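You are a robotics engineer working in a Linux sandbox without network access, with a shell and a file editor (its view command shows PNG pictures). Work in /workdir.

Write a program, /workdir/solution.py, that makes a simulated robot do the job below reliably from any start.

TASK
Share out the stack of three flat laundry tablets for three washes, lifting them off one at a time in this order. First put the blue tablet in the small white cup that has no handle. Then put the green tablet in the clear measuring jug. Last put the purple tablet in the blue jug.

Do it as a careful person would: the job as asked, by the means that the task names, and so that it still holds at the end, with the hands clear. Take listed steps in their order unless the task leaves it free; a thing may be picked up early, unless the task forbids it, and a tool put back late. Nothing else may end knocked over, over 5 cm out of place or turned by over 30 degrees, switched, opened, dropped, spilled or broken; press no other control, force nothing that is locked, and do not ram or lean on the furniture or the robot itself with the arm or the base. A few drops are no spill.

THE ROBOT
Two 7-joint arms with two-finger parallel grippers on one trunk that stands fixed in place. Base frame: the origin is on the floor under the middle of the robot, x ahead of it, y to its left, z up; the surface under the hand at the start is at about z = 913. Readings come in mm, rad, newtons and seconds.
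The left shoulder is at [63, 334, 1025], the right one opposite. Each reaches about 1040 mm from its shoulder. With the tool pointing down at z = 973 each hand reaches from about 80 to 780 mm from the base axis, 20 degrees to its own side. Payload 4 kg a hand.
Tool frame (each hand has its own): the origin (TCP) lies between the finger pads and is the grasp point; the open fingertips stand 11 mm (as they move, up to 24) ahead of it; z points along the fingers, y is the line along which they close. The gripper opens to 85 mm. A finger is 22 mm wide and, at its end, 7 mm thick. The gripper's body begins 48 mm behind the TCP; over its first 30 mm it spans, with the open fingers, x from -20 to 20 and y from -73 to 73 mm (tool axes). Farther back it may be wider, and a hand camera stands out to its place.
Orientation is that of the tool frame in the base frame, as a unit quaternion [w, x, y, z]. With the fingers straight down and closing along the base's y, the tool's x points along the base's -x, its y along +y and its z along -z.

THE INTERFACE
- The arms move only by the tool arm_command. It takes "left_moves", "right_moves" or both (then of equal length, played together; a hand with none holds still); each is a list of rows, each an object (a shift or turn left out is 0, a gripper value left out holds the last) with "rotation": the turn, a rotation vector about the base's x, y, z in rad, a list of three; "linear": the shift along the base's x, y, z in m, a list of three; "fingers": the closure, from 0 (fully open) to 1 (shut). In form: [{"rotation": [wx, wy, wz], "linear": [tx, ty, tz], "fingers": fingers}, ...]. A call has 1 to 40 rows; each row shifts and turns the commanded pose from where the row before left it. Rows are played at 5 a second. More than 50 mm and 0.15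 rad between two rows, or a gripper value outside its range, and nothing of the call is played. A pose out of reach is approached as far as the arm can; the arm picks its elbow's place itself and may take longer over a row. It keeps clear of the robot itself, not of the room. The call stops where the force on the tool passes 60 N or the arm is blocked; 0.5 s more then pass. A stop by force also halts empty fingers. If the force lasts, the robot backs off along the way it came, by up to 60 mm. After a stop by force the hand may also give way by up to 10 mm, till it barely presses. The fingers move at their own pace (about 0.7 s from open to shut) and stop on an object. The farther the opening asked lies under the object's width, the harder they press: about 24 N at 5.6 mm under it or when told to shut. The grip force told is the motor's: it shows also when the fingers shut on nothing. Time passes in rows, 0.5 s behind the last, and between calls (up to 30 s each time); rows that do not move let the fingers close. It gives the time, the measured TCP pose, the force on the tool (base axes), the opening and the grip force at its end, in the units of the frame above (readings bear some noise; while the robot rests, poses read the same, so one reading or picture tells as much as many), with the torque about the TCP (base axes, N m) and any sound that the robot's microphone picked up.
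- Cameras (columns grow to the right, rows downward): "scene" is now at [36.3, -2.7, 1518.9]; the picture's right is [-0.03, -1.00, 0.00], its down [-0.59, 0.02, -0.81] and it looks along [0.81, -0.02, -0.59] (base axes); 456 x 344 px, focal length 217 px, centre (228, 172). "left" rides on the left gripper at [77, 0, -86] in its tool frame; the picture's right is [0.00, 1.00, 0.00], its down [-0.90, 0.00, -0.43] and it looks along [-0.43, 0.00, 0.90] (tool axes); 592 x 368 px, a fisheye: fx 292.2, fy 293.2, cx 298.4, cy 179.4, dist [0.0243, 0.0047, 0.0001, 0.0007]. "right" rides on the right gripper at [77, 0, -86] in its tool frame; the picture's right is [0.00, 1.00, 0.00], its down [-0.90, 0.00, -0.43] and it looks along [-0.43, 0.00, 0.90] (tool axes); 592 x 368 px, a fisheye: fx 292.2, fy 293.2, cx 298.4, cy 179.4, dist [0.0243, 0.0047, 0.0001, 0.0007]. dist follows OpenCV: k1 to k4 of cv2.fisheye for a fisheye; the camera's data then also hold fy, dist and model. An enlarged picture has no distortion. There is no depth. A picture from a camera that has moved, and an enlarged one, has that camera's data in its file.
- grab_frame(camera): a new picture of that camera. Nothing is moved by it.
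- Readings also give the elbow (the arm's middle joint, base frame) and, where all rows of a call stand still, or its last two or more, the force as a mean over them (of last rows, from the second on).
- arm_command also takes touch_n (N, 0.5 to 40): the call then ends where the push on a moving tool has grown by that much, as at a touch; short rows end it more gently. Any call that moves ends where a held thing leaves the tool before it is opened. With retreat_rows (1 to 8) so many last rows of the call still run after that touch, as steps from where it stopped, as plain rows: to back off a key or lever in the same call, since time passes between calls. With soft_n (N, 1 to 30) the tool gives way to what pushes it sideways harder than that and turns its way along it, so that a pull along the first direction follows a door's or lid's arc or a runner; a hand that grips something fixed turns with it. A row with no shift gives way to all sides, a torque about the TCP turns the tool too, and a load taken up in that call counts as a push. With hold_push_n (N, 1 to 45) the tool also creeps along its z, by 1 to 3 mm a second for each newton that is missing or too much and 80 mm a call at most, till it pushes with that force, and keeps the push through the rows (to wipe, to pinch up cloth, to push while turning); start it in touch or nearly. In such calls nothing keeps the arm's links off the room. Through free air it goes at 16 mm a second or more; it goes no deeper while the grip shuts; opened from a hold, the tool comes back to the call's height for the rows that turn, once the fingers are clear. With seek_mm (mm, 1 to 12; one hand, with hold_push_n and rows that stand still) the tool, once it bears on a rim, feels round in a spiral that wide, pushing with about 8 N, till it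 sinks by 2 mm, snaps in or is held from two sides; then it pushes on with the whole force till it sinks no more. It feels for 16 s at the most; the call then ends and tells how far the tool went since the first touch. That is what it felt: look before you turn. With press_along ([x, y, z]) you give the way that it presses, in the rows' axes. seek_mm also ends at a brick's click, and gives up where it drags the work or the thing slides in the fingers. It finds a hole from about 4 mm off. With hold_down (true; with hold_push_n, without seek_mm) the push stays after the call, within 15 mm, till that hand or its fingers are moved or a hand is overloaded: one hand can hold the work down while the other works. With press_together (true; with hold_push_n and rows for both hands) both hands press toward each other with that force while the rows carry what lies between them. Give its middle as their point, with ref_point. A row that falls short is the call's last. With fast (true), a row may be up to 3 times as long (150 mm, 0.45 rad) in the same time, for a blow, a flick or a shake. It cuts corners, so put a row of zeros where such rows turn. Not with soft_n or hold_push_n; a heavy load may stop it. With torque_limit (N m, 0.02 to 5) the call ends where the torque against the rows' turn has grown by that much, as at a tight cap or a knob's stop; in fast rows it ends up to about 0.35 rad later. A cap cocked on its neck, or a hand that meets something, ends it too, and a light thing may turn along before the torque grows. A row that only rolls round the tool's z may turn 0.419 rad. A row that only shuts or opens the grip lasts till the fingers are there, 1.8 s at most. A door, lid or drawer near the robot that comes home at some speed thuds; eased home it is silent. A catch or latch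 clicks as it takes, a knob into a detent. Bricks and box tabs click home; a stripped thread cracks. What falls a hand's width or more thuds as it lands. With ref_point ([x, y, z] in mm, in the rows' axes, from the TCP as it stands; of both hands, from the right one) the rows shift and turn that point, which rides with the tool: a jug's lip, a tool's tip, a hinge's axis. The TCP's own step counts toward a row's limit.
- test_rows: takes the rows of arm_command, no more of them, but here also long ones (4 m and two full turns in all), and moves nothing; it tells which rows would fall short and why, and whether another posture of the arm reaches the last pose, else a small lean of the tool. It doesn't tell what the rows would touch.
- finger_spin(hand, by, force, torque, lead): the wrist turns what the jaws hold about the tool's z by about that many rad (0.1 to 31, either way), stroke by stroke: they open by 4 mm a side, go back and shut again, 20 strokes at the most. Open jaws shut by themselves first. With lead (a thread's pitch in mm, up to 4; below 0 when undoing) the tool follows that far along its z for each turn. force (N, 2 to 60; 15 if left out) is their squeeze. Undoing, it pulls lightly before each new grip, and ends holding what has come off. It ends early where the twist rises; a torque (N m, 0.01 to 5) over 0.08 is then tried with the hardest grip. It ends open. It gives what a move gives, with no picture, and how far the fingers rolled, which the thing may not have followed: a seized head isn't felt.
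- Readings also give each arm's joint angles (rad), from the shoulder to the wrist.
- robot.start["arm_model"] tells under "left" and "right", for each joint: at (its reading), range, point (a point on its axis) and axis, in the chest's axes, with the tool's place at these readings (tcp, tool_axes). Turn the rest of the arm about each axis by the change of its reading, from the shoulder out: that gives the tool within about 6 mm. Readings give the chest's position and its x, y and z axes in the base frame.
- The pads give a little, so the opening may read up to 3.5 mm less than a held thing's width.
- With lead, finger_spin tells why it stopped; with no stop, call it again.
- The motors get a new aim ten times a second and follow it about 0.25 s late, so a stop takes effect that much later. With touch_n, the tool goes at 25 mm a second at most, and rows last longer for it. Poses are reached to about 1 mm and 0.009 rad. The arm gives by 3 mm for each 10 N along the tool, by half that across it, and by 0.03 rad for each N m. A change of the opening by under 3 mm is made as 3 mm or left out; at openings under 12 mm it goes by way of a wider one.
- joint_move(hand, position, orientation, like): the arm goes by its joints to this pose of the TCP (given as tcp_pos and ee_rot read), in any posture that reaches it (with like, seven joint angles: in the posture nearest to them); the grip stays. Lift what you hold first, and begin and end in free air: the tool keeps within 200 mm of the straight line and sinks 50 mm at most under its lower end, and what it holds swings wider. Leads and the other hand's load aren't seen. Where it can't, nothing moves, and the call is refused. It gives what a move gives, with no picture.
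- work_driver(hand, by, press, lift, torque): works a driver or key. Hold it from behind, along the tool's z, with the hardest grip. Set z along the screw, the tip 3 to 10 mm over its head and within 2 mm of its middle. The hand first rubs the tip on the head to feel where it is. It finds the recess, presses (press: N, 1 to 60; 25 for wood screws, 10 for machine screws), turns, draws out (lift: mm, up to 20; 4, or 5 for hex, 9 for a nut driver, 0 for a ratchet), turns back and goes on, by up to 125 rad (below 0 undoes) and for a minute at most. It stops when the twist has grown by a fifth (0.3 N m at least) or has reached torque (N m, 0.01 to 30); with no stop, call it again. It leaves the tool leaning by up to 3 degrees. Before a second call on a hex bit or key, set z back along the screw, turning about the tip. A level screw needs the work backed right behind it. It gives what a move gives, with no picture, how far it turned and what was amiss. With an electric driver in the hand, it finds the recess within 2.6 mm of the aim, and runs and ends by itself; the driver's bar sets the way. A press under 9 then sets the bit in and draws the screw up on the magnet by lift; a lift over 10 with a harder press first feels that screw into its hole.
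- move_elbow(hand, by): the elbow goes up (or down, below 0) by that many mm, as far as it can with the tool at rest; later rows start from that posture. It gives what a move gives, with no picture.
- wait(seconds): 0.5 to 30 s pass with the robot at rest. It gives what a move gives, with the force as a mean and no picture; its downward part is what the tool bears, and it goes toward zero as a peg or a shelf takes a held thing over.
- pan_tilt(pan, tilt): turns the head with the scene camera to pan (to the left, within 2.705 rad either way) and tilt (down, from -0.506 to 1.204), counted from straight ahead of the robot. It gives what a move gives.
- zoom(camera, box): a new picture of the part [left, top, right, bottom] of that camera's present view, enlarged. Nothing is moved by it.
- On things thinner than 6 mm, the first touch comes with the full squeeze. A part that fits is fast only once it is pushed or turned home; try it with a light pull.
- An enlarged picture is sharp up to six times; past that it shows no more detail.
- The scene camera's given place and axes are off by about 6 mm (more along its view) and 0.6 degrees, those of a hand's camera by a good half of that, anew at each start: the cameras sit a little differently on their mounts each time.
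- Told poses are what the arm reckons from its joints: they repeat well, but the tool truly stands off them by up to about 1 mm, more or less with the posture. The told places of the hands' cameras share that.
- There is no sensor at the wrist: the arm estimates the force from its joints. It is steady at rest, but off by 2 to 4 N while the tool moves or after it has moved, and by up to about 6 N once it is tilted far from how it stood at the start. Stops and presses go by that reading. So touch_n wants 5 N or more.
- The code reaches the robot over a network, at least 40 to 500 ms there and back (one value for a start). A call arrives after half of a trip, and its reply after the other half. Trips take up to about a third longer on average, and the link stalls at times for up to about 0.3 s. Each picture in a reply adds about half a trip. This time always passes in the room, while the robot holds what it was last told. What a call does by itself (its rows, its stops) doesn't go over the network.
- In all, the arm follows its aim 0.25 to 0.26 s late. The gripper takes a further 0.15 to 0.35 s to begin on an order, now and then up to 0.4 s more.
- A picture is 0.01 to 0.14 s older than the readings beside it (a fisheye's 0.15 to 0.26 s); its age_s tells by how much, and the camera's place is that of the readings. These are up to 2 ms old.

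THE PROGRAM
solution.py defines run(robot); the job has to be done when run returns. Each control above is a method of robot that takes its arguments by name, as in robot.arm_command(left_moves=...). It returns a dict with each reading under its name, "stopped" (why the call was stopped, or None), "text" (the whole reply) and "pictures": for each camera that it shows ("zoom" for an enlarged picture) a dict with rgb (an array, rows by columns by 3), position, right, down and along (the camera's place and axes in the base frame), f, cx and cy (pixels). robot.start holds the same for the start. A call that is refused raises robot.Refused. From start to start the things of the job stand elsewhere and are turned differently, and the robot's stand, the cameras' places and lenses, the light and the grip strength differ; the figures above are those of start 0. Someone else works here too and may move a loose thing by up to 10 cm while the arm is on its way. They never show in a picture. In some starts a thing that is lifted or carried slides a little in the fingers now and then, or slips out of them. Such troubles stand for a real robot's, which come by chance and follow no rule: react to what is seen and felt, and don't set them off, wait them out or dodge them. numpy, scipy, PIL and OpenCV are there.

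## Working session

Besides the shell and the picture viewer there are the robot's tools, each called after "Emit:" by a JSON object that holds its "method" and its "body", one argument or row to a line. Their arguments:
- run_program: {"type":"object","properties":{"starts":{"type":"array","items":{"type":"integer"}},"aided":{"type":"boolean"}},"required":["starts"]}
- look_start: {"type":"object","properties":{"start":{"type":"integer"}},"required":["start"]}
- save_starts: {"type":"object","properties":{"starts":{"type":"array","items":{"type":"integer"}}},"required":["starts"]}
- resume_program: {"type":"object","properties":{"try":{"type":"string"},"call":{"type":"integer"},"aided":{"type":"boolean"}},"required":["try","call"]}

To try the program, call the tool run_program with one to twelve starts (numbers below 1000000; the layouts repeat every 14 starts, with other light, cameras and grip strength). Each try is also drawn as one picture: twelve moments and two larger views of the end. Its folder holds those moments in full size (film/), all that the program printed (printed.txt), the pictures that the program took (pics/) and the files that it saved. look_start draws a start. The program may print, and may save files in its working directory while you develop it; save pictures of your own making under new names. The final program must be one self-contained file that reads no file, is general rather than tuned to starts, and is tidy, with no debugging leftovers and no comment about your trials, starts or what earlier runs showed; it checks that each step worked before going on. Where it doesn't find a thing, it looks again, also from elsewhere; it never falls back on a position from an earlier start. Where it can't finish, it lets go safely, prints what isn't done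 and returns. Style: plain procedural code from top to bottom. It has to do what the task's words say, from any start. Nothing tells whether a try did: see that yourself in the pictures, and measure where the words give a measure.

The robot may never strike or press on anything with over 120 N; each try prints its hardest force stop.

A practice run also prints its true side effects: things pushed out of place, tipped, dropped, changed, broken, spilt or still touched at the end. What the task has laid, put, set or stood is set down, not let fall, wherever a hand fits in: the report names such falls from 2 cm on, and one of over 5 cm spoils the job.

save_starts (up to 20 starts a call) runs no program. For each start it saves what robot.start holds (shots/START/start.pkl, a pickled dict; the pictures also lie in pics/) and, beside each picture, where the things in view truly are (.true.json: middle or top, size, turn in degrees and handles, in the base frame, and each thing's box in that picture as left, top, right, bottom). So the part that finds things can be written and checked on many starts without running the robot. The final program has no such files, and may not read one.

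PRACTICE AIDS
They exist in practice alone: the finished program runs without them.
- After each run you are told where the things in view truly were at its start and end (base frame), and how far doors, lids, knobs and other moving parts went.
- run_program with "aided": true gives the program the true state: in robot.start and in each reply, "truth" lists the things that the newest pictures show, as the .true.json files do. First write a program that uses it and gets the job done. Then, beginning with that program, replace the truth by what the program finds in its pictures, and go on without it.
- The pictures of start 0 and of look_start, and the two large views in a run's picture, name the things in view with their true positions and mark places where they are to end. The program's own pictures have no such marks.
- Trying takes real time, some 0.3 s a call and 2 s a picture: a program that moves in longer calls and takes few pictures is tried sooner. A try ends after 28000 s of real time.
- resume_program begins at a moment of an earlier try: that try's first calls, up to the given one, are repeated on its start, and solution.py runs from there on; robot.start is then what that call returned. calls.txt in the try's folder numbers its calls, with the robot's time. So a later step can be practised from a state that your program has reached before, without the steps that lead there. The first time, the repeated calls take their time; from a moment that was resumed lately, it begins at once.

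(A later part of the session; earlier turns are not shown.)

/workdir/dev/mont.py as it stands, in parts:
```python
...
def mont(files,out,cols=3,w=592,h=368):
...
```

Emit:
{"method": "run_program", "body": {
  "starts": [1,2,3,4,5,6,7,8,9,13],
  "aided": true
}}

```text
start 1: the program ran to its end; ended at 76 s after 70 calls; force stops 0; side effects: none; picture: runs/005_start1/film.png
truly, at the start (base frame, mm): laundry tablet middle [480.0, 20.0, 940.0], turned 180.0 degrees; dosing cup middle [576.0, 209.0, 972.0], turned -77.0 degrees; laundry tablet middle [480.0, 20.0, 929.0], turned 180.0 degrees; measuring jug middle [707.0, 79.0, 968.0], turned 90.0 degrees; laundry tablet middle [480.0, 20.0, 918.0], turned 180.0 degrees; catch jug middle [686.0, -308.0, 973.0], turned -65.0 degrees; cold tap handle middle [724.0, 290.0, 1038.0], turned to 0.0 degrees (shut 0.0, open 180.0)
truly, at the end (base frame, mm): dosing cup middle [576.0, 209.0, 972.0], turned -78.0 degrees; laundry tablet middle [710.0, 68.0, 922.0], turned -104.0 degrees; measuring jug middle [707.0, 79.0, 968.0], turned 90.0 degrees; laundry tablet middle [677.0, -297.0, 922.0], turned -169.0 degrees; catch jug middle [686.0, -308.0, 973.0], turned -65.0 degrees
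truly, parts that move: cold tap handle turns from 0 (shut) to 180 (open) degrees: 0 at the start, 0 to 0 on the way, 0 at the end; detergent drawer slides from 0 (shut) to 150 (open) mm: 0 at the start, 0 to 0 on the way, 0 at the end; stain remover trigger turns from 0 (shut) to 24 (open) degrees: -0 at the start, -0 to -0 on the way, -0 at the end; hot tap handle turns from 0 (shut) to 180 (open) degrees: 0 at the start, 0 to 0 on the way, 0 at the end
0 left 30.0 21.1 13.6; 1 left 30.0 21.2 33.4; 2 right 30.0 21.8 58.6;

start 2: the program ran to its end; ended at 90 s after 76 calls; force stops 0; side effects: none; picture: runs/005_start2/film.png
truly, at the start (base frame, mm): laundry tablet middle [480.0, 20.0, 940.0], turned 180.0 degrees; dosing cup middle [779.0, 35.0, 972.0], turned 80.0 degrees; laundry tablet middle [480.0, 20.0, 929.0], turned 180.0 degrees; measuring jug middle [552.0, 156.0, 968.0], turned 175.0 degrees; laundry tablet middle [480.0, 20.0, 918.0], turned 180.0 degrees; catch jug middle [568.0, -319.0, 973.0], turned 39.0 degrees; cold tap handle middle [724.0, 290.0, 1038.0], turned to 0.0 degrees (shut 0.0, open 180.0)
truly, at the end (base frame, mm): dosing cup middle [778.0, 34.0, 972.0], turned 80.0 degrees; laundry tablet middle [566.0, 150.0, 922.0], turned 85.0 degrees; measuring jug middle [552.0, 156.0, 968.0], turned 175.0 degrees; laundry tablet middle [554.0, -326.0, 922.0], turned 171.0 degrees; catch jug middle [569.0, -319.0, 973.0], turned 39.0 degrees
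truly, parts that move: cold tap handle turns from 0 (shut) to 180 (open) degrees: 0 at the start, 0 to 0 on the way, 0 at the end; detergent drawer slides from 0 (shut) to 150 (open) mm: 0 at the start, 0 to 0 on the way, 0 at the end; washer spin speed button slides from 0 (shut) to 3 (open) mm: -0 at the start, -0 to -0 on the way, -0 at the end; washer extra rinse button slides from 0 (shut) to 3 (open) mm: -0 at the start, -0 to -0 on the way, -0 at the end; stain remover trigger turns from 0 (shut) to 24 (open) degrees: -0 at the start, -0 to -0 on the way, -0 at the end; hot tap handle turns from 0 (shut) to 180 (open) degrees: 0 at the start, 0 to 0 on the way, 0 at the end
0 left 29.9 17.6 15.3;    held off [[2.0, -1.0, 3.0, 1]]
1 left 29.9 17.1 39.4;    held off [[1.0, -0.0, 4.0, 1]]
  moved at low
  tablet now [([481.0, -55.0, 918.0], 180.0, 0)]
2 right 29.9 17.3 71.8;    held off [[-1.0, 0.0, 4.0, 0]]

start 3: the program ran to its end; ended at 85 s after 71 calls; force stops 0; side effects: none; picture: runs/005_start3/film.png
truly, at the start (base frame, mm): laundry tablet middle [530.0, 70.0, 940.0], turned 180.0 degrees; dosing cup middle [835.0, 272.0, 972.0], turned -68.0 degrees; laundry tablet middle [530.0, 70.0, 929.0], turned 180.0 degrees; measuring jug middle [791.0, -121.0, 968.0], turned 129.0 degrees; laundry tablet middle [530.0, 70.0, 918.0], turned 180.0 degrees; catch jug middle [728.0, 101.0, 973.0], turned 110.0 degrees
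truly, at the end (base frame, mm): dosing cup middle [843.0, 272.0, 972.0], turned -68.0 degrees; laundry tablet middle [811.0, -141.0, 922.0], turned 97.0 degrees; measuring jug middle [792.0, -121.0, 968.0], turned 129.0 degrees; laundry tablet middle [748.0, 80.0, 937.0], turned -113.0 degrees; catch jug middle [728.0, 101.0, 973.0], turned 110.0 degrees
truly, parts that move: cold tap handle turns from 0 (shut) to 180 (open) degrees: 0 at the start, 0 to 0 on the way, 0 at the end; detergent drawer slides from 0 (shut) to 150 (open) mm: 0 at the start, 0 to 0 on the way, 0 at the end; washer spin speed button slides from 0 (shut) to 3 (open) mm: -0 at the start, -0 to -0 on the way, -0 at the end; washer extra rinse button slides from 0 (shut) to 3 (open) mm: -0 at the start, -0 to -0 on the way, -0 at the end; stain remover trigger turns from 0 (shut) to 24 (open) degrees: -0 at the start, -0 to -0 on the way, -0 at the end; hot tap handle turns from 0 (shut) to 180 (open) degrees: 0 at the start, 0 to 0 on the way, 0 at the end
0 left 30.0 18.7 13.4; 1 right 30.0 18.4 40.7; 2 left 30.0 18.4 68.0;

start 4: the program ran to its end; ended at 76 s after 70 calls; force stops 0; side effects: none; picture: runs/005_start4/film.png
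truly, at the start (base frame, mm): laundry tablet middle [530.0, 20.0, 940.0], turned 180.0 degrees; dosing cup middle [658.0, 135.0, 972.0], turned 52.0 degrees; laundry tablet middle [530.0, 20.0, 929.0], turned 180.0 degrees; measuring jug middle [684.0, -33.0, 968.0], turned -152.0 degrees; laundry tablet middle [530.0, 20.0, 918.0], turned 180.0 degrees; catch jug middle [820.0, -209.0, 973.0], turned 164.0 degrees
truly, at the end (base frame, mm): laundry tablet middle [658.0, 131.0, 922.0], turned 103.0 degrees; dosing cup middle [659.0, 135.0, 972.0], turned 52.0 degrees; laundry tablet middle [706.0, -18.0, 922.0], turned 170.0 degrees; measuring jug middle [685.0, -33.0, 968.0], turned -152.0 degrees; laundry tablet middle [837.0, -200.0, 922.0], turned -8.0 degrees; catch jug middle [820.0, -209.0, 973.0], turned 164.0 degrees
truly, parts that move: cold tap handle turns from 0 (shut) to 180 (open) degrees: 0 at the start, 0 to 0 on the way, 0 at the end; detergent drawer slides from 0 (shut) to 150 (open) mm: 0 at the start, 0 to 0 on the way, 0 at the end; washer spin speed button slides from 0 (shut) to 3 (open) mm: -0 at the start, -0 to -0 on the way, -0 at the end; washer extra rinse button slides from 0 (shut) to 3 (open) mm: -0 at the start, -0 to -0 on the way, -0 at the end; stain remover trigger turns from 0 (shut) to 24 (open) degrees: -0 at the start, -0 to -0 on the way, -0 at the end; hot tap handle turns from 0 (shut) to 180 (open) degrees: 0 at the start, 0 to 0 on the way, 0 at the end
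0 left 29.9 19.1 12.4; 1 right 29.9 19.6 36.7; 2 right 29.9 19.9 58.4;

start 5: the program ran to its end; ended at 71 s after 70 calls; force stops 0; side effects: none; picture: runs/005_start5/film.png
truly, at the start (base frame, mm): laundry tablet middle [480.0, 70.0, 940.0], turned 180.0 degrees; dosing cup middle [642.0, 202.0, 972.0], turned 93.0 degrees; laundry tablet middle [480.0, 70.0, 929.0], turned 180.0 degrees; measuring jug middle [739.0, -90.0, 968.0], turned 45.0 degrees; laundry tablet middle [480.0, 70.0, 918.0], turned 180.0 degrees; catch jug middle [366.0, -248.0, 973.0], turned 81.0 degrees
truly, at the end (base frame, mm): laundry tablet middle [647.0, 201.0, 922.0], turned 95.0 degrees; dosing cup middle [642.0, 202.0, 972.0], turned 93.0 degrees; laundry tablet middle [724.0, -101.0, 922.0], turned -86.0 degrees; measuring jug middle [739.0, -90.0, 968.0], turned 45.0 degrees; laundry tablet middle [369.0, -262.0, 922.0], turned -172.0 degrees; catch jug middle [366.0, -248.0, 973.0], turned 81.0 degrees
truly, parts that move: cold tap handle turns from 0 (shut) to 180 (open) degrees: 0 at the start, 0 to 0 on the way, 0 at the end; detergent drawer slides from 0 (shut) to 150 (open) mm: 0 at the start, 0 to 0 on the way, 0 at the end; washer spin speed button slides from 0 (shut) to 3 (open) mm: -0 at the start, -0 to -0 on the way, -0 at the end; washer extra rinse button slides from 0 (shut) to 3 (open) mm: -0 at the start, -0 to -0 on the way, -0 at the end; stain remover trigger turns from 0 (shut) to 24 (open) degrees: -0 at the start, -0 to -0 on the way, -0 at the end; hot tap handle turns from 0 (shut) to 180 (open) degrees: 0 at the start, 0 to 0 on the way, 0 at the end; washer start button slides from 0 (shut) to 3 (open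) mm: -0 at the start, -0 to -0 on the way, -0 at the end; washer programme dial turns from 0 (shut) to 300 (open) degrees: 0 at the start, 0 to 0 on the way, 0 at the end
0 left 30.0 27.2 11.2; 1 right 30.0 24.1 35.2; 2 right 30.0 23.9 56.0;

start 6: the program ran to its end; ended at 112 s after 70 calls; force stops 0; side effects: none; picture: runs/005_start6/film.png
truly, at the start (base frame, mm): laundry tablet middle [480.0, 20.0, 940.0], turned 180.0 degrees; dosing cup middle [586.0, 203.0, 972.0], turned 161.0 degrees; laundry tablet middle [480.0, 20.0, 929.0], turned 180.0 degrees; measuring jug middle [555.0, -169.0, 968.0], turned 145.0 degrees; laundry tablet middle [480.0, 20.0, 918.0], turned 180.0 degrees; catch jug middle [688.0, -343.0, 973.0], turned 133.0 degrees
truly, at the end (base frame, mm): laundry tablet middle [589.0, 200.0, 922.0], turned 170.0 degrees; dosing cup middle [586.0, 202.0, 972.0], turned 161.0 degrees; laundry tablet middle [570.0, -168.0, 922.0], turned -91.0 degrees; measuring jug middle [554.0, -168.0, 968.0], turned 145.0 degrees; laundry tablet middle [703.0, -372.0, 922.0], turned 74.0 degrees; catch jug middle [688.0, -343.0, 973.0], turned 133.0 degrees
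truly, parts that move: cold tap handle turns from 0 (shut) to 180 (open) degrees: 0 at the start, 0 to 0 on the way, 0 at the end; detergent drawer slides from 0 (shut) to 150 (open) mm: 0 at the start, 0 to 0 on the way, 0 at the end; washer spin speed button slides from 0 (shut) to 3 (open) mm: -0 at the start, -0 to -0 on the way, -0 at the end; washer extra rinse button slides from 0 (shut) to 3 (open) mm: -0 at the start, -0 to -0 on the way, -0 at the end; stain remover trigger turns from 0 (shut) to 24 (open) degrees: -0 at the start, -0 to -0 on the way, -0 at the end; hot tap handle turns from 0 (shut) to 180 (open) degrees: 0 at the start, 0 to 0 on the way, 0 at the end
0 left 30.0 25.3 18.2; 1 right 30.0 24.5 53.6; 2 right 30.0 25.2 86.7;

start 7: the program ran to its end; ended at 111 s after 70 calls; force stops 0; side effects: none; picture: runs/005_start7/film.png
truly, at the start (base frame, mm): laundry tablet middle [480.0, 20.0, 940.0], turned 180.0 degrees; dosing cup middle [671.0, 103.0, 972.0], turned 26.0 degrees; laundry tablet middle [480.0, 20.0, 929.0], turned 180.0 degrees; measuring jug middle [735.0, -56.0, 968.0], turned -78.0 degrees; laundry tablet middle [480.0, 20.0, 918.0], turned 180.0 degrees; catch jug middle [660.0, -298.0, 973.0], turned -20.0 degrees; cold tap handle middle [724.0, 290.0, 1038.0], turned to 0.0 degrees (shut 0.0, open 180.0)
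truly, at the end (base frame, mm): dosing cup middle [671.0, 103.0, 972.0], turned 26.0 degrees; laundry tablet middle [742.0, -34.0, 922.0], turned -172.0 degrees; measuring jug middle [738.0, -57.0, 968.0], turned -78.0 degrees; laundry tablet middle [653.0, -290.0, 922.0], turned 180.0 degrees; catch jug middle [660.0, -298.0, 973.0], turned -20.0 degrees
truly, parts that move: cold tap handle turns from 0 (shut) to 180 (open) degrees: 0 at the start, 0 to 0 on the way, 0 at the end; detergent drawer slides from 0 (shut) to 150 (open) mm: 0 at the start, 0 to 0 on the way, 0 at the end; washer spin speed button slides from 0 (shut) to 3 (open) mm: -0 at the start, -0 to -0 on the way, -0 at the end; washer extra rinse button slides from 0 (shut) to 3 (open) mm: -0 at the start, -0 to -0 on the way, -0 at the end; stain remover trigger turns from 0 (shut) to 24 (open) degrees: -0 at the start, -0 to -0 on the way, -0 at the end; hot tap handle turns from 0 (shut) to 180 (open) degrees: 0 at the start, 0 to 0 on the way, 0 at the end
0 left 30.0 18.2 19.2;    held off [[1.0, 0.0, 3.0, 0]]
1 right 30.0 20.3 54.1; 2 right 30.0 20.0 85.7;

start 8: the program ran to its end; ended at 84 s after 76 calls; force stops 0; side effects: none; picture: runs/005_start8/film.png
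truly, at the start (base frame, mm): laundry tablet middle [480.0, 20.0, 940.0], turned 180.0 degrees; dosing cup middle [637.0, 140.0, 972.0], turned 135.0 degrees; laundry tablet middle [480.0, 20.0, 929.0], turned 180.0 degrees; measuring jug middle [762.0, -11.0, 968.0], turned 4.0 degrees; laundry tablet middle [480.0, 20.0, 918.0], turned 180.0 degrees; catch jug middle [590.0, -138.0, 973.0], turned 118.0 degrees
truly, at the end (base frame, mm): dosing cup middle [637.0, 138.0, 972.0], turned 135.0 degrees; laundry tablet middle [754.0, -13.0, 922.0], turned -93.0 degrees; measuring jug middle [763.0, -10.0, 968.0], turned 5.0 degrees; laundry tablet middle [620.0, -154.0, 933.0], turned -120.0 degrees; catch jug middle [591.0, -138.0, 973.0], turned 118.0 degrees
truly, parts that move: cold tap handle turns from 0 (shut) to 180 (open) degrees: 0 at the start, 0 to 0 on the way, 0 at the end; detergent drawer slides from 0 (shut) to 150 (open) mm: 0 at the start, 0 to 0 on the way, 0 at the end; washer extra rinse button slides from 0 (shut) to 3 (open) mm: -0 at the start, -0 to -0 on the way, -0 at the end; stain remover trigger turns from 0 (shut) to 24 (open) degrees: -0 at the start, -0 to -0 on the way, -0 at the end; hot tap handle turns from 0 (shut) to 180 (open) degrees: 0 at the start, 0 to 0 on the way, 0 at the end
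0 left 30.0 20.8 13.6; 1 left 30.0 20.5 35.1;   moved at low
  tablet now [([443.0, 100.0, 918.0], 179.0, 0)]
2 right 30.0 19.7 66.5;

start 9: the program ran to its end; ended at 80 s after 70 calls; force stops 0; side effects: none; picture: runs/005_start9/film.png
truly, at the start (base frame, mm): laundry tablet middle [480.0, 70.0, 940.0], turned 180.0 degrees; dosing cup middle [779.0, 255.0, 972.0], turned 93.0 degrees; laundry tablet middle [480.0, 70.0, 929.0], turned 180.0 degrees; measuring jug middle [743.0, -73.0, 968.0], turned 168.0 degrees; laundry tablet middle [480.0, 70.0, 918.0], turned 180.0 degrees; catch jug middle [498.0, -313.0, 973.0], turned -33.0 degrees
truly, at the end (base frame, mm): dosing cup middle [779.0, 254.0, 972.0], turned 94.0 degrees; laundry tablet middle [771.0, -74.0, 922.0], turned -79.0 degrees; measuring jug middle [744.0, -73.0, 968.0], turned 168.0 degrees; laundry tablet middle [493.0, -297.0, 932.0], turned -92.0 degrees; catch jug middle [498.0, -313.0, 973.0], turned -33.0 degrees
truly, parts that move: cold tap handle turns from 0 (shut) to 180 (open) degrees: 0 at the start, 0 to 0 on the way, 0 at the end; detergent drawer slides from 0 (shut) to 150 (open) mm: 0 at the start, 0 to 0 on the way, 0 at the end; washer spin speed button slides from 0 (shut) to 3 (open) mm: -0 at the start, -0 to -0 on the way, -0 at the end; washer extra rinse button slides from 0 (shut) to 3 (open) mm: -0 at the start, -0 to -0 on the way, -0 at the end; stain remover trigger turns from 0 (shut) to 24 (open) degrees: -0 at the start, -0 to -0 on the way, -0 at the end; hot tap handle turns from 0 (shut) to 180 (open) degrees: 0 at the start, 0 to 0 on the way, 0 at the end; washer start button slides from 0 (shut) to 3 (open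) mm: -0 at the start, -0 to -0 on the way, -0 at the end; washer programme dial turns from 0 (shut) to 300 (open) degrees: 0 at the start, 0 to 0 on the way, 0 at the end
0 left 30.0 21.4 12.8; 1 right 30.0 20.1 39.4; 2 right 30.0 18.8 62.3;

start 13: the program ran to its end; ended at 74 s after 70 calls; force stops 0; side effects: none; picture: runs/005_start13/film.png
truly, at the start (base frame, mm): laundry tablet middle [530.0, 20.0, 940.0], turned 180.0 degrees; dosing cup middle [648.0, 149.0, 972.0], turned 72.0 degrees; laundry tablet middle [530.0, 20.0, 929.0], turned 180.0 degrees; measuring jug middle [826.0, 93.0, 968.0], turned -111.0 degrees; laundry tablet middle [530.0, 20.0, 918.0], turned 180.0 degrees; catch jug middle [674.0, -166.0, 973.0], turned -138.0 degrees
truly, at the end (base frame, mm): laundry tablet middle [649.0, 143.0, 922.0], turned 110.0 degrees; dosing cup middle [649.0, 149.0, 972.0], turned 71.0 degrees; laundry tablet middle [823.0, 107.0, 922.0], turned -1.0 degrees; measuring jug middle [825.0, 92.0, 968.0], turned -111.0 degrees; laundry tablet middle [696.0, -152.0, 922.0], turned -172.0 degrees; catch jug middle [674.0, -166.0, 973.0], turned -138.0 degrees
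truly, parts that move: cold tap handle turns from 0 (shut) to 180 (open) degrees: 0 at the start, 0 to 0 on the way, 0 at the end; detergent drawer slides from 0 (shut) to 150 (open) mm: 0 at the start, 0 to 0 on the way, 0 at the end; washer spin speed button slides from 0 (shut) to 3 (open) mm: -0 at the start, -0 to -0 on the way, -0 at the end; washer extra rinse button slides from 0 (shut) to 3 (open) mm: -0 at the start, -0 to -0 on the way, -0 at the end; hot tap handle turns from 0 (shut) to 180 (open) degrees: 0 at the start, 0 to 0 on the way, 0 at the end; stain remover trigger turns from 0 (shut) to 24 (open) degrees: -0 at the start, -0 to -0 on the way, -0 at the end
0 left 30.1 20.1 12.2; 1 left 30.1 20.1 31.2; 2 right 30.1 23.2 57.9;
```

```bash
cd /workdir; cat > dev/data.py <<'EOF'
import pickle,glob,numpy as np
from scipy.spatial.transform import Rotation
NAMES={'dosing cup':'white cup','measuring jug':'clear jug','catch jug':'blue jug'}
def logs(pat='runs/00[45]_*'):
    for f in sorted(glob.glob('/workdir/'+pat+'/log.pkl')):
        yield f.split('/')[-2],pickle.load(open(f,'rb'))
def vtruth(e):
    o={}
    for t in e['truth']:
        if t['name'] in NAMES:
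            a=np.radians(t['yaw']); k=0 if t['name']=='dosing cup' else 20
            o[NAMES[t['name']]]=(np.array(t['centre'][:2])-k*np.array([np.cos(a),np.sin(a)]),a)
    return o
def tablets(e): return [t for t in e['truth'] if t['name']=='laundry tablet']
def toolpose(e):
    h=e['cam']; w,x,y,z=e['now'][h+'_ee_rot']
    return np.array(e['now'][h+'_tcp_pos']),Rotation.from_quat([x,y,z,w]).as_matrix(),e['now'][h+'_finger_gap']
EOF
cat > /tmp/a.py <<'EOF'
import sys; sys.path.insert(0,'/workdir/dev')
from data import *; from mont import mont; import cv2
ims=[]
for n,L in logs():
    if n=='005_start3': print([(e['tag'],vtruth(e).get('white cup',[0])[0]) for e in L if e['tag'][-1]=='0'])
    e=[e for e in L if e['tag']=='hover0'][0]; p,R,g=toolpose(e); P=e['pic']
    print(n,((P['position']-p)@R).round(1),P['f'],P['cx'],P['cy'],[ (round(x['pic']['f']),x['pic']['rgb'].shape[:2]) for x in L if x['tag'] in('survey','lowzoom0')])
    if n in('004_start0','005_start3','005_start7','005_start13'):
        for t in ('over0','over1','near1','done0'):
            ims.append([e for e in L if e['tag']==t][0]['pic']['rgb'][:,:,::-1])
mont(ims,'/workdir/view/a.png',4,444,276)
EOF
python3 /tmp/a.py
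```

```text
004_start0 [ 76.4  -0.1 -86.5] 292.2 298.4 179.4 [(217, (344, 456)), (593, (592, 592))]
004_start10 [ 77.2   0.  -87.7] 292.2 298.4 179.4 [(213, (344, 456)), (593, (592, 592))]
004_start11 [ 76.5   0.5 -85.8] 292.2 298.4 179.4 [(194, (344, 456)), (593, (592, 592))]
004_start12 [ 76.2   0.1 -86.8] 292.2 298.4 179.4 [(217, (344, 456)), (593, (592, 592))]
005_start1 [ 77.4   0.7 -87. ] 292.2 298.4 179.4 [(201, (344, 456)), (593, (592, 592))]
005_start13 [ 76.4   0.3 -86.7] 292.2 298.4 179.4 [(174, (344, 456)), (593, (592, 592))]
005_start2 [ 76.7  -0.8 -86.6] 292.2 298.4 179.4 [(201, (344, 456)), (593, (592, 592))]
[('hover0', array([835., 272.])), ('low0', array([835., 272.])), ('lowzoom0', array([835., 272.])), ('around0', array([835., 272.])), ('held0', array([835., 272.])), ('over0', array([835., 272.])), ('near0', array([835., 272.])), ('in0', array([835., 272.])), ('done0', array([843., 272.]))]
005_start3 [ 77.4  -0.6 -86.6] 292.2 298.4 179.4 [(222, (344, 456)), (593, (592, 592))]
005_start4 [ 76.6   0.8 -85.7] 292.2 298.4 179.4 [(215, (344, 456)), (593, (592, 592))]
005_start5 [ 76.9  -0.8 -85.3] 292.2 298.4 179.4 [(237, (344, 456)), (593, (592, 592))]
005_start6 [ 77.2  -0.6 -86.8] 292.2 298.4 179.4 [(191, (344, 456)), (593, (592, 592))]
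005_start7 [ 77.1  -0.6 -85.8] 292.2 298.4 179.4 [(227, (344, 456)), (593, (592, 592))]
005_start8 [ 77.1   1.  -86.8] 292.2 298.4 179.4 [(211, (344, 456)), (593, (592, 592))]
005_start9 [ 77.    0.9 -85.7] 292.2 298.4 179.4 [(224, (344, 456)), (593, (592, 592))]
```

View /workdir/view/a.png

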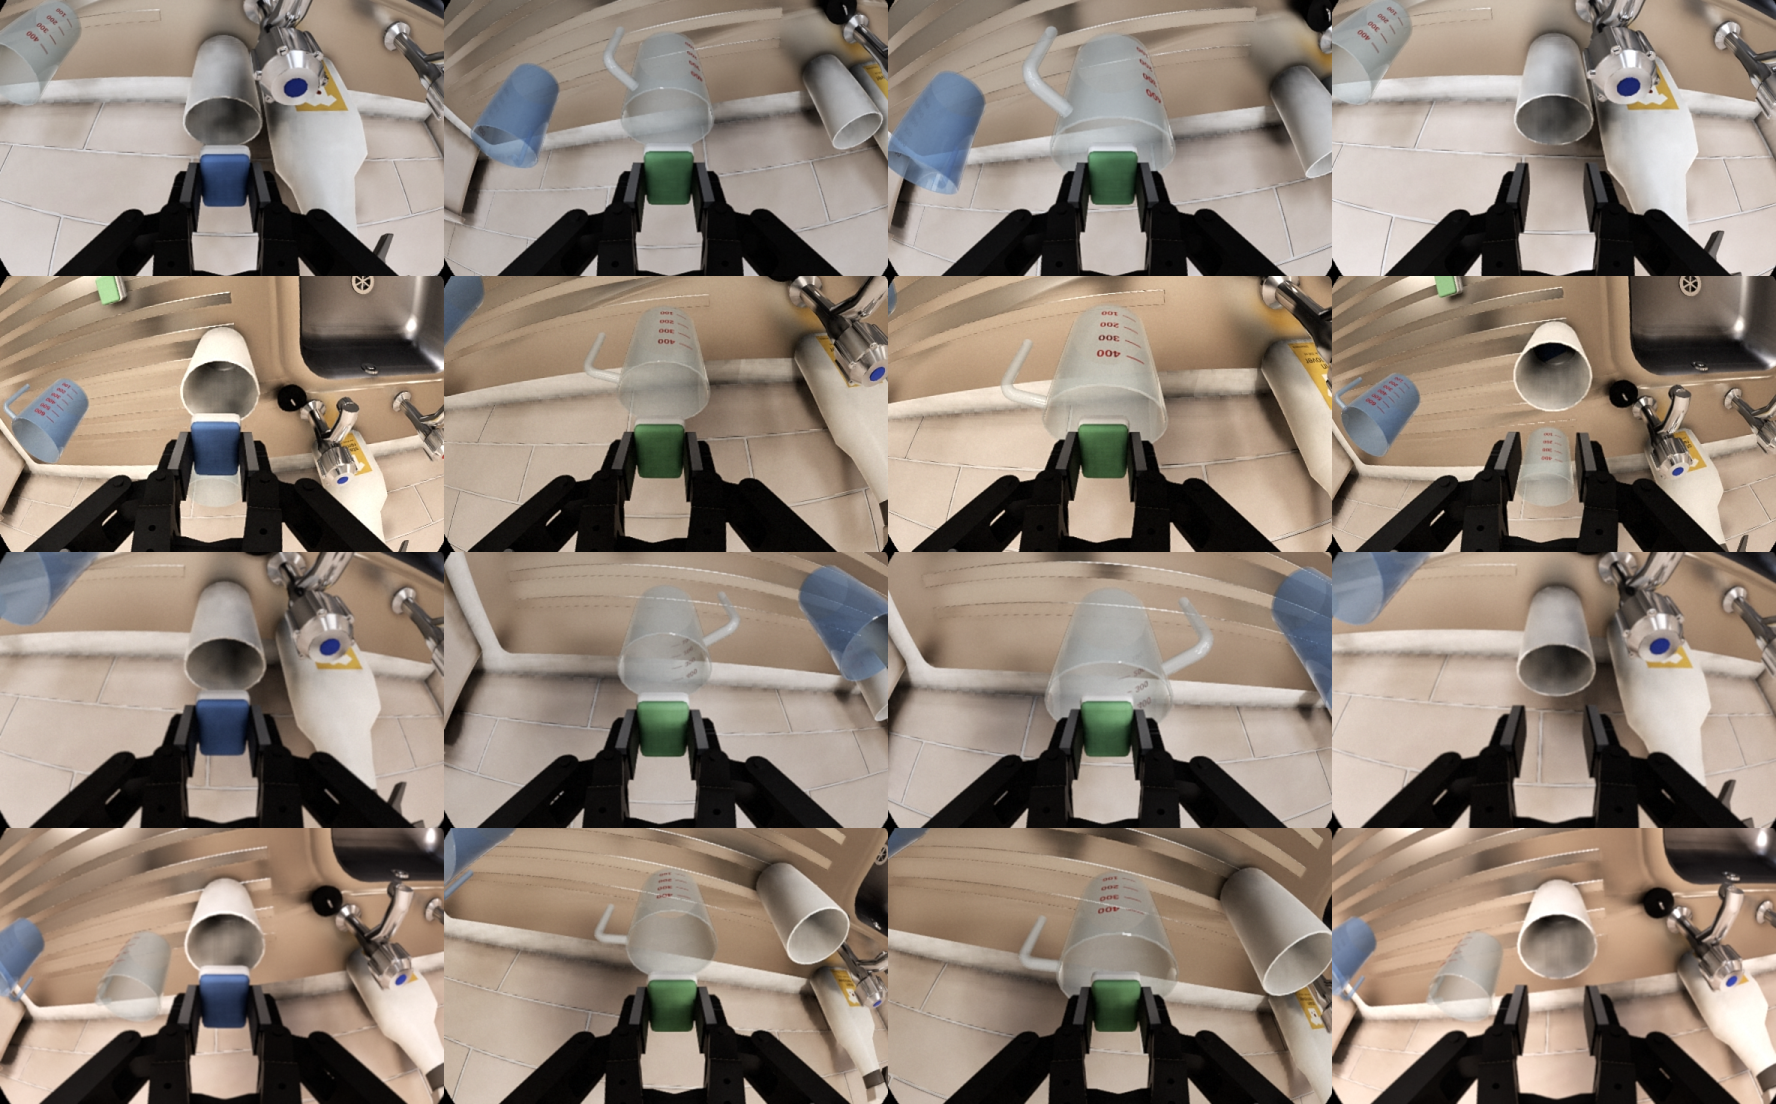

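```bash
cd /workdir; cat > dev/vis0.py <<'EOF'
import cv2, numpy as np
from scipy import ndimage
from scipy.optimize import minimize
from scipy.spatial.transform import Rotation
TOP=913.
def project(pic, points):
    d = np.asarray(points, float) - pic["position"]
    x, y, z = d @ pic["right"], d @ pic["down"], d @ pic["along"]
    if "dist" in pic:
        r = np.hypot(x, y) + 1e-9
        angle = np.arctan2(r, z)
        scale = angle * np.polyval([*pic["dist"][::-1], 1], angle ** 2) / r
    else:
        scale = 1 / np.maximum(z, 1)
    return np.stack([pic["cx"] + pic["f"] * x * scale, pic["cy"] + pic.get("fy", pic["f"]) * y * scale], -1) - 0.5
def ray(pic, pixels):
    p = np.asarray(pixels, float) + 0.5
    x, y = (p[..., 0] - pic["cx"]) / pic["f"], (p[..., 1] - pic["cy"]) / pic.get("fy", pic["f"])
    if "dist" in pic:
        r = angle = np.hypot(x, y) + 1e-9
        for _ in range(5):
            angle = r / np.polyval([*pic["dist"][::-1], 1], angle ** 2)
        x, y = x * np.tan(angle) / r, y * np.tan(angle) / r
    return x[..., None] * pic["right"] + y[..., None] * pic["down"] + pic["along"]
def on_level(pic,pixels,z):
    d=ray(pic,pixels); return pic['position']+d*((z-pic['position'][2])/d[...,2:])
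def sample(image, px, order=1):
    return ndimage.map_coordinates(image,[px[...,1],px[...,0]],order=order,mode='constant',prefilter=False)
def tip_z(gap): return np.sqrt(57.5**2-(gap/2-5.7)**2)-33.2
EOF
cat > /tmp/a.py <<'EOF'
import sys; sys.path.insert(0,'/workdir/dev')
from data import *; from mont import mont; from vis0 import *
# average picture of the fingertips, drawn on the plane of the pads' camera-side faces
acc={}
for n,L in logs():
    for e in L:
        if e['tag'].startswith('lowzoom') :
            p,R,g=toolpose(e); P=e['pic']
            acc.setdefault('z',[]).append((n,e))
ims=[]
for n,e in acc['z'][:28:5]:
    p,R,g=toolpose(e); P=e['pic']; im=(255*(P['rgb'][:,:,::-1]/255.)**.6).astype('u1'); im=cv2.resize(im,None,fx=2,fy=2,interpolation=cv2.INTER_CUBIC)
    t=tip_z(g)
    for s in (1,-1):
        pts=np.array([[11,s*(g/2+6.5),t-37],[11,s*(g/2+6.5),t],[11,s*g/2,t],[-11,s*g/2,t],[-11,s*g/2,t-37.5]])
        cv2.polylines(im,[np.round((project(P,p+pts@R.T)*2+.5)*16).astype('i4')],False,(0,255,0),1,cv2.LINE_AA,4)
    tb=max([t for t in tablets(e) if np.linalg.norm(np.array(t['centre'])-p)<70],key=lambda t:t['centre'][2],default=None)
    if tb:
      for z in (5.5,-5.5):
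        c=np.array(tb['centre'])+[0,0,.5]; pts=c+np.array([[20,15,z],[20,-15,z],[-20,-15,z],[-20,15,z]])
        cv2.polylines(im,[np.round((project(P,pts)*2+.5)*16).astype('i4')],True,(0,0,255),1,cv2.LINE_AA,4)
    ims.append(im[300:1050,150:1034])
mont(ims,'/workdir/view/a.png',3,590,500)
EOF
python3 /tmp/a.py
```

```text
(no output)
```

View /workdir/view/a.png

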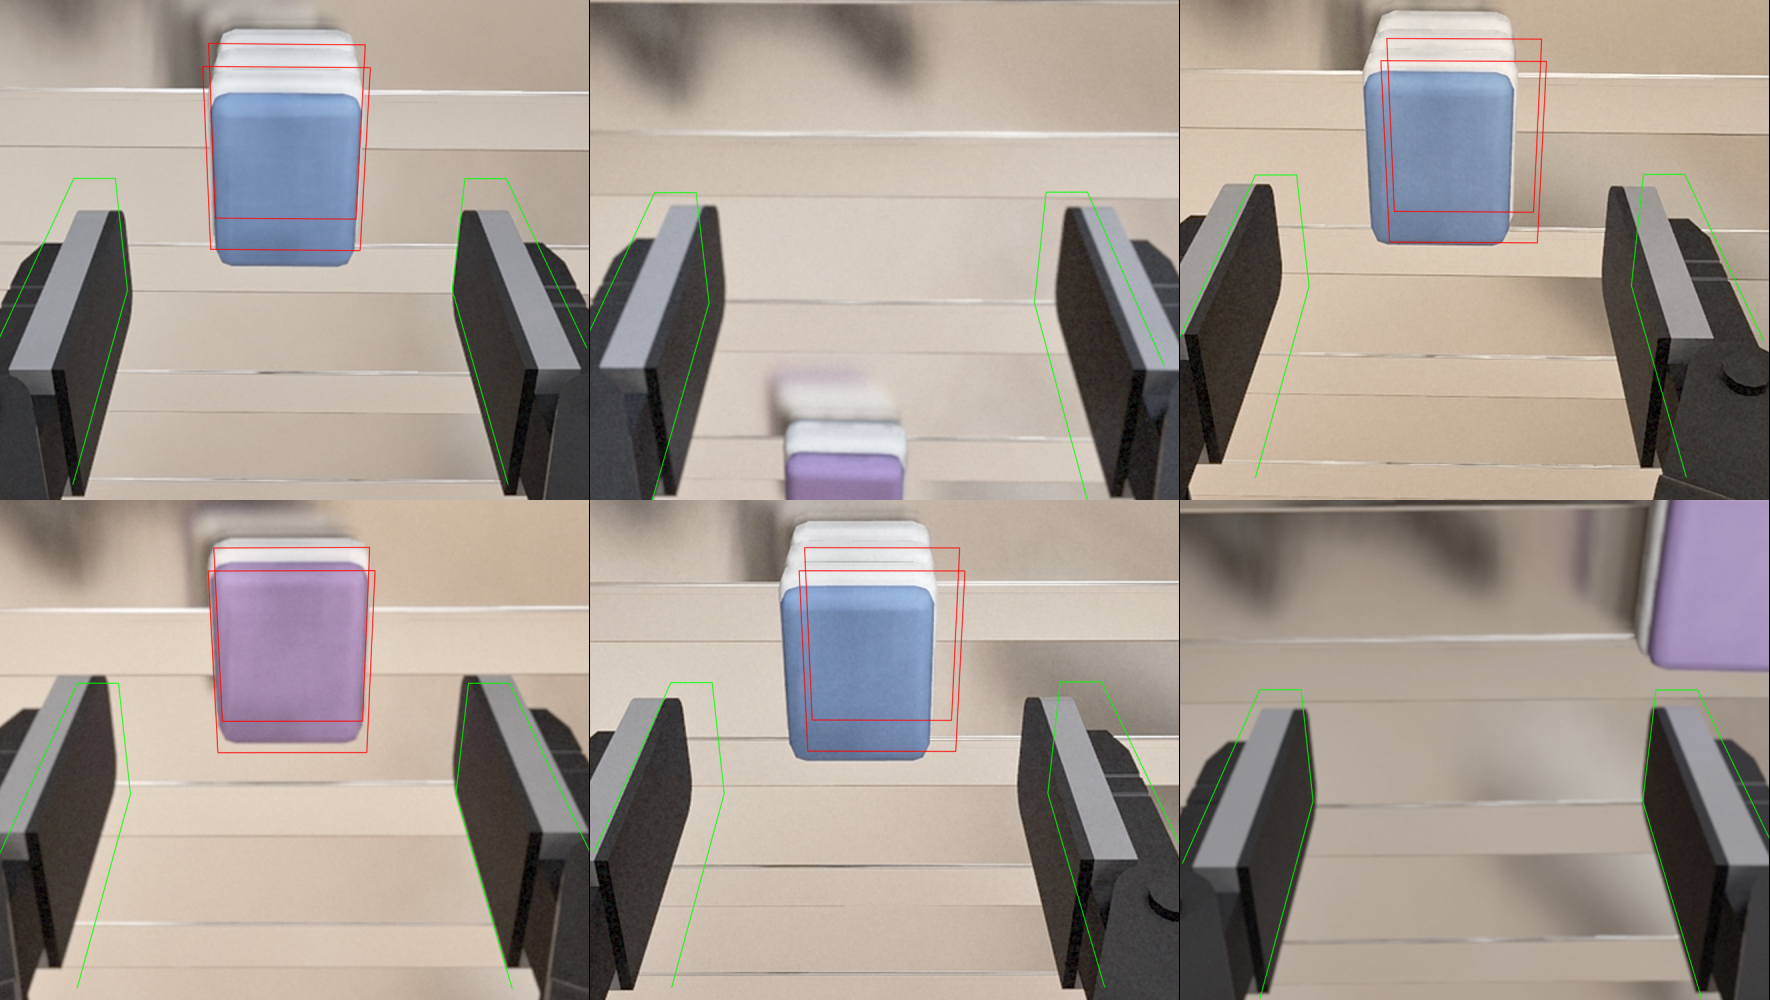

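```bash
cd /workdir; cat >> dev/vis0.py <<'EOF'
def lab_of(pic): return cv2.cvtColor(pic["rgb"].astype(np.float32)/255,cv2.COLOR_RGB2Lab)
def edge_field(pic, blur, power=1.0, k=6):
    lab = cv2.GaussianBlur(lab_of(pic) * np.float32([1, 2, 2]), (0, 0), blur)
    slope = cv2.Sobel(lab, -1, 1, 0) + 1j * cv2.Sobel(lab, -1, 0, 1)
    energy = (abs(slope) ** 2).sum(2)
    floor = k * np.median(energy)
    return (slope ** 2).sum(2) / floor / (1 + energy / floor) ** power
def edge_support(pic, field, points, tangents):
    px = project(pic, points)
    step = project(pic, points + 0.5 * tangents) - px
    along = step[..., 0] + 1j * step[..., 1]
    return -(sample(field, px) * along.conj() ** 2).real / (abs(along) ** 2 + 1e-12)
def segments(ends, n):
    ends=np.array(ends,float); t=np.linspace(0,1,n)[:,None,None]
    pts=ends[:,0]+t*(ends[:,1]-ends[:,0]); tan=np.broadcast_to(ends[:,1]-ends[:,0],pts.shape)
    tan=tan/np.linalg.norm(tan,axis=-1,keepdims=True)
    return pts.reshape(-1,3),tan.reshape(-1,3)
def grid(*axes): return np.stack(np.meshgrid(*axes,indexing='ij'),-1).reshape(-1,len(axes))
def climb(score,start,step,rounds=5):
    best=np.array(start,float); offs=grid(*[[0,-1,1]]*len(best)); step=np.array(step,float)
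    for _ in range(60):
        s=score(best+offs*step); k=np.argmax(s); best=best+offs[k]*step
        if k==0:
            rounds-=1; step=step/2
            if not rounds: break
    return best,s[k]
def finger_edges(gap):
    t=tip_z(gap); h=gap/2
    e=np.array([[[-8,h,t],[7,h,t]],[[-11,h,t-4],[-11,h,t-20]],[[-11,h,t-20],[-11,h,t-35]],[[10.6,h+1,t-1.5],[10.6,h+6,t-1.5]],[[11,h+1.3,t-4],[11,h+1.3,t-35]]])
    return segments(np.concatenate([e,e*[1,-1,1]]),8)
def mount_error(pic,p,R,gap):
    pts,tan=finger_edges(gap); pts,tan=p+pts@R.T,tan@R.T
    def score(f): return lambda o: edge_support(pic,f,pts-(o@R.T)[:,None],tan).mean(1)
    g=grid(np.arange(-10,10.1,1),np.arange(-10,10.1,1),np.arange(-10,10.1,2))
    k=pic['f']/292
    best=g[np.argmax(score(edge_field(pic,1.2*k,.75))(g))]
    return climb(score(edge_field(pic,0.8*k,.6)),best,1)
def outline(pic,xy,size):
    rim,foot,height=size
    xy=np.atleast_2d(xy); d=pic['position'][:2]-xy
    wide=foot+(rim-foot)*(pic['position'][2]-TOP)/height
    half=np.arccos(np.clip(wide/np.linalg.norm(d,axis=1),0,1))[:,None]
    up=np.linspace(0.08,0.92,8)
    angle=np.arctan2(d[:,1],d[:,0])[:,None]+np.hstack([np.zeros_like(half)+np.linspace(0,2*np.pi,32,endpoint=False),half*np.linspace(-.9,.9,10),half*np.repeat([1,-1],8)])
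    level=np.concatenate([np.ones(32),np.zeros(10),up,up])
    c,s=np.cos(angle),np.sin(angle); r=foot+(rim-foot)*level
    pts=np.stack([xy[:,:1]+r*c,xy[:,1:]+r*s,0*c+TOP+height*level],-1)
    tan=np.stack([-s,c,0*c],-1); k=(rim-foot)/height
    tan[:,42:]=np.stack([k*c,k*s,0*c+1],-1)[:,42:]
    return pts,tan
EOF
cat > /tmp/a.py <<'EOF'
import sys; sys.path.insert(0,'/workdir/dev')
from data import *; from vis0 import *
np.set_printoptions(precision=1,suppress=True,linewidth=200)
cal={}
for n,L in logs():
    for h in('left','right'):
        o=[];z=[];sc=[]
        for e in L:
            if e['cam']==h and e['tag'][:-1] in('hover','low','lowzoom','done','around'):
                b,s=mount_error(e['pic'],*toolpose(e)); P=e['pic']; p,R,g=toolpose(e); b=b+(P['position']-p)@R-[77,0,-86.5]
                (z if 'zoom' in e['tag'] else o).append(b); sc.append(s)
        o=np.array(o); cal[n,h]=np.median(o,0)
        print(n,h,np.median(o,0),o.std(0),len(o),'zoom',np.array(z).mean(0)-np.median(o,0),'%.2f'%min(sc))
pickle.dump(cal,open('/tmp/cal.pkl','wb')); print(np.mean(list(cal.values()),0))
EOF
time python3 /tmp/a.py
```

```text
004_start0 left [ 3.5 -0.8 -0.4] [0.2 0.2 0.4] 8 zoom [ 0.2 -0.1  0.1] 5.00
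004_start0 right [ 1.1  2.4 -2. ] [0.  0.  0.3] 4 zoom [ 0.2 -0.1 -0.3] 2.95
004_start10 left [-4.7 -0.5  6.7] [0.4 0.1 0.6] 4 zoom [ 0.5 -0.1 -0.9] 3.52
004_start10 right [-0.5  1.4  2. ] [0.2 0.1 0.4] 8 zoom [ 0.2  0.  -0.2] 4.25
004_start11 left [-1.1 -0.3 -1.5] [0.3 0.1 0.5] 8 zoom [ 0.4  0.  -0.4] 3.69
004_start11 right [ 1.4 -1.9  1.6] [0.1 0.1 0.3] 7 zoom [ 0.1 -0.1  0.2] 3.11
004_start12 left [-0.1  0.1  1.4] [0.2 0.1 0.2] 8 zoom [-0.1  0.1 -0.1] 3.42
004_start12 right [ 0.5 -0.5 -0.7] [0.1 0.1 0.3] 4 zoom [ 0.3 -0.3 -0.2] 3.09
005_start1 left [-2.7  2.3  2. ] [0.3 0.1 0.6] 8 zoom [ 0.1 -0.2 -0.1] 3.05
005_start1 right [-5.4  0.   2.1] [0.3 0.1 0.5] 4 zoom [ 0.  -0.  -0.2] 5.20
005_start13 left [-0.   5.  -1.7] [0.2 0.1 0.4] 8 zoom [ 0.  -0.1 -0.2] 3.43
005_start13 right [-6.1  0.8  6. ] [0.  0.1 0.1] 4 zoom [ 0.2 -0.1 -0.3] 4.67
005_start2 left [ 1.  -1.1  7.6] [0.2 0.1 0.3] 8 zoom [ 0.3 -0.1 -0.4] 2.72
005_start2 right [-1.3  2.7  5.8] [0.1 0.  0.3] 7 zoom [ 0.5 -0.1 -0.1] 4.15
005_start3 left [-4.2  0.7  1.8] [0.2 0.1 0.5] 8 zoom [ 0.3 -0.1 -0.2] 3.31
005_start3 right [-0.5  2.8  0.6] [0.1 0.  0.3] 4 zoom [nan nan nan] 4.02
005_start4 left [-1.   1.5 -0.5] [0.1 0.1 0.1] 4 zoom [-0.2 -0.1 -0.1] 3.83
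005_start4 right [ 1.7  0.  -0.6] [0.1 0.1 0.3] 8 zoom [ 0.2 -0.1 -0.5] 3.61
005_start5 left [ 0.8  0.2 -7.1] [0.3 0.1 0.5] 4 zoom [ 0.4 -0.  -0.3] 3.96
005_start5 right [-4.2  0.3  1.2] [0.4 0.1 0.6] 8 zoom [ 0.4 -0.1 -0.5] 4.15
005_start6 left [0.3 4.2 1.2] [0.3 0.2 0.4] 4 zoom [ 0.4  0.1 -0.8] 2.96
005_start6 right [ 0.1 -0.1 -4.1] [0.2 0.1 0.4] 8 zoom [ 0.4 -0.2 -0.7] 3.75
005_start7 left [-1.   0.1  0.7] [0.3 0.1 0.5] 4 zoom [ 0.2  0.1 -0.2] 3.87
005_start7 right [ 3.6 -2.4 -4.5] [0.3 0.1 0.5] 8 zoom [ 0.3 -0.  -0.7] 3.93
005_start8 left [-2.  -1.4  3.2] [0.2 0.1 0.3] 8 zoom [ 0.2 -0.2 -0. ] 4.20
005_start8 right [ 2.4 -1.6 -0. ] [0.3 0.1 1.2] 7 zoom [ 0.9 -0.1 -0.8] 4.47
005_start9 left [ 1.5 -1.2 -3.4] [0.2 0.1 0.6] 4 zoom [ 0.3 -0.1 -0. ] 2.31
005_start9 right [-2.2  2.9  0. ] [0.2 0.1 0.5] 8 zoom [0.1 0.1 0. ] 2.88
[-0.7  0.6  0.6]/tmp/a.py:13: RuntimeWarning: Mean of empty slice.
  print(n,h,np.median(o,0),o.std(0),len(o),'zoom',np.array(z).mean(0)-np.median(o,0),'%.2f'%min(sc))
numpy/_core/_methods.py:144: RuntimeWarning: invalid value encountered in scalar divide
  ret = ret.dtype.type(ret / rcount)

real	0m24.695s
user	0m22.625s
sys	0m2.382s
```

```bash
cd /workdir; cat > /tmp/a.py <<'EOF'
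import sys; sys.path.insert(0,'/workdir/dev')
from data import *; from vis0 import *
np.set_printoptions(precision=1,suppress=True,linewidth=200)
cal=pickle.load(open('/tmp/cal.pkl','rb'))
SZ={'white cup':(36.5,29,118),'clear jug':(43,36,110),'blue jug':(48,39,120)}
res={k:[] for k in SZ}
for i,(n,L) in enumerate(logs()):
    if i<3:
        o=np.array([(e['pic']['position']-toolpose(e)[0])@toolpose(e)[1] for e in L if e['cam']=='left']); print(o.mean(0),o.std(0))
    for e in L:
        if e['tag'][:-1] in('done','over'):
            kind=list(SZ)[int(e['tag'][-1])]; p,R,g=toolpose(e); P=dict(e['pic']); P['position']=p+R@([77,0,-86.5]+cal[n,e['cam']])
            xy=vtruth(e)[kind][0]; f=edge_field(P,1.0,.6)
            def sc(o): return np.array([edge_support(P,f,*outline(P,xy+v[:2],np.array(SZ[kind])+v[2:])).mean() for v in o])
            best=None
            for r0 in(-3,0,3):
                r=minimize(lambda v:-sc([v])[0],[0,0,0,r0,0],method='Nelder-Mead',options=dict(initial_simplex=np.vstack([np.zeros(5),np.eye(5)*1.5])+[0,0,0,r0,0],xatol=.1,fatol=.002))
                if best is None or r.fun<best.fun: best=r
            res[kind].append(np.append(best.x,-best.fun))
for k,v in res.items():
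    v=np.array(v); print(k,np.median(v,0),v.std(0),np.abs(v).max(0))
EOF
time python3 /tmp/a.py
```

```text
[ 76.2  -0.4 -86.5] [0.2 0.3 0.2]
[ 77.6   0.1 -86.6] [0.3 0.2 1. ]
[ 76.3   0.4 -86.5] [0.2 0.2 0.4]
white cup [ 3.4 -0.   0.2  6.4 -4.4  3.1] [4.2 1.1 1.7 5.7 8.3 0.8] [22.7  2.7  8.2 15.5 45.9  5.5]
clear jug [0.1 0.5 0.8 2.4 0.4 1.3] [3.2 0.9 1.  2.  4.2 0.2] [ 7.8  2.   3.   5.7 16.6  1.9]
blue jug [-0.   0.   1.7  3.5 -1.2  2.7] [2.3 1.  0.9 1.4 3.5 0.5] [ 5.6  3.1  5.8  8.6 16.9  3.9]
real	0m8.667s
user	0m8.674s
sys	0m0.174s
```

```bash
cd /workdir; cat > /tmp/a.py <<'EOF'
import sys; sys.path.insert(0,'/workdir/dev')
from data import *; from vis0 import *; from mont import mont
np.set_printoptions(precision=1,suppress=True,linewidth=200)
cal=pickle.load(open('/tmp/cal.pkl','rb'))
SZ={'white cup':(36.5,29,118),'clear jug':(43,36,110),'blue jug':(48,39,120)}
# mean edge strength about the true axis, as function of radius for each height, on the two silhouettes
ims=[]
for kind in SZ:
    acc=0;N=0; acc2=0
    for n,L in logs():
        for e in L:
            if e['tag'][:-1] in('done','over') and kind==list(SZ)[int(e['tag'][-1])]:
                p,R,g=toolpose(e); P=dict(e['pic']); P['position']=p+R@([77,0,-86.5]+cal[n,e['cam']])
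                xy=vtruth(e)[kind][0]; f=edge_field(P,0.8,.7)
                rs=np.arange(24,54,.5); zs=np.arange(-6,126,2.)
                M=np.zeros((len(zs),len(rs)))
                d=P['position'][:2]-xy; a0=np.arctan2(d[1],d[0])
                r1,r0,h=SZ[kind]; half=np.arccos(min(1,(r0+(r1-r0)*(P['position'][2]-TOP)/h)/np.linalg.norm(d)))
                Z,Rr=np.meshgrid(zs,rs,indexing='ij')
                for s in(1,-1):
                    a=a0+s*half; u=np.array([np.cos(a),np.sin(a),0])
                    M+=edge_support(P,f,np.append(xy,TOP)+Rr[...,None]*u+Z[...,None]*[0,0,1],np.array([0,0,1])+.06*u)/2
                acc=acc+M; N+=1
                M=0
                for a in a0+np.linspace(0,2*np.pi,36,endpoint=False):
                    u=np.array([np.cos(a),np.sin(a),0]); M=M+edge_support(P,f,np.append(xy,TOP)+Rr[...,None]*u+Z[...,None]*[0,0,1],np.array([-u[1],u[0],0]))/36
                acc2=acc2+M
    print(kind,[(int(z),float(rs[np.argmax(r)])) for z,r in zip(zs,acc)][3:-3:5])
    top=acc2[zs>90]; i,j=np.unravel_index(np.argmax(top),top.shape); print('  rim',zs[zs>90][i],rs[j], 'foot r',rs[np.argmax(acc2[3])],rs[np.argmax(acc2[4])])
EOF
time python3 /tmp/a.py
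```

```text
white cup [(0, 33.5), (10, 34.0), (20, 34.5), (30, 35.0), (40, 35.0), (50, 35.5), (60, 36.0), (70, 36.0), (80, 36.5), (90, 37.0), (100, 37.5), (110, 34.5)]
  rim 118.0 35.5 foot r 33.0 33.5
clear jug [(0, 38.0), (10, 38.5), (20, 39.5), (30, 40.0), (40, 40.5), (50, 41.5), (60, 42.0), (70, 42.5), (80, 42.5), (90, 43.0), (100, 44.0), (110, 44.0)]
  rim 110.0 43.5 foot r 38.0 38.0
blue jug [(0, 42.5), (10, 43.0), (20, 44.0), (30, 44.5), (40, 45.0), (50, 46.0), (60, 46.0), (70, 47.0), (80, 47.0), (90, 48.0), (100, 48.5), (110, 49.0)]
  rim 120.0 49.5 foot r 43.0 42.5
real	0m4.626s
user	0m4.609s
sys	0m0.262s
```

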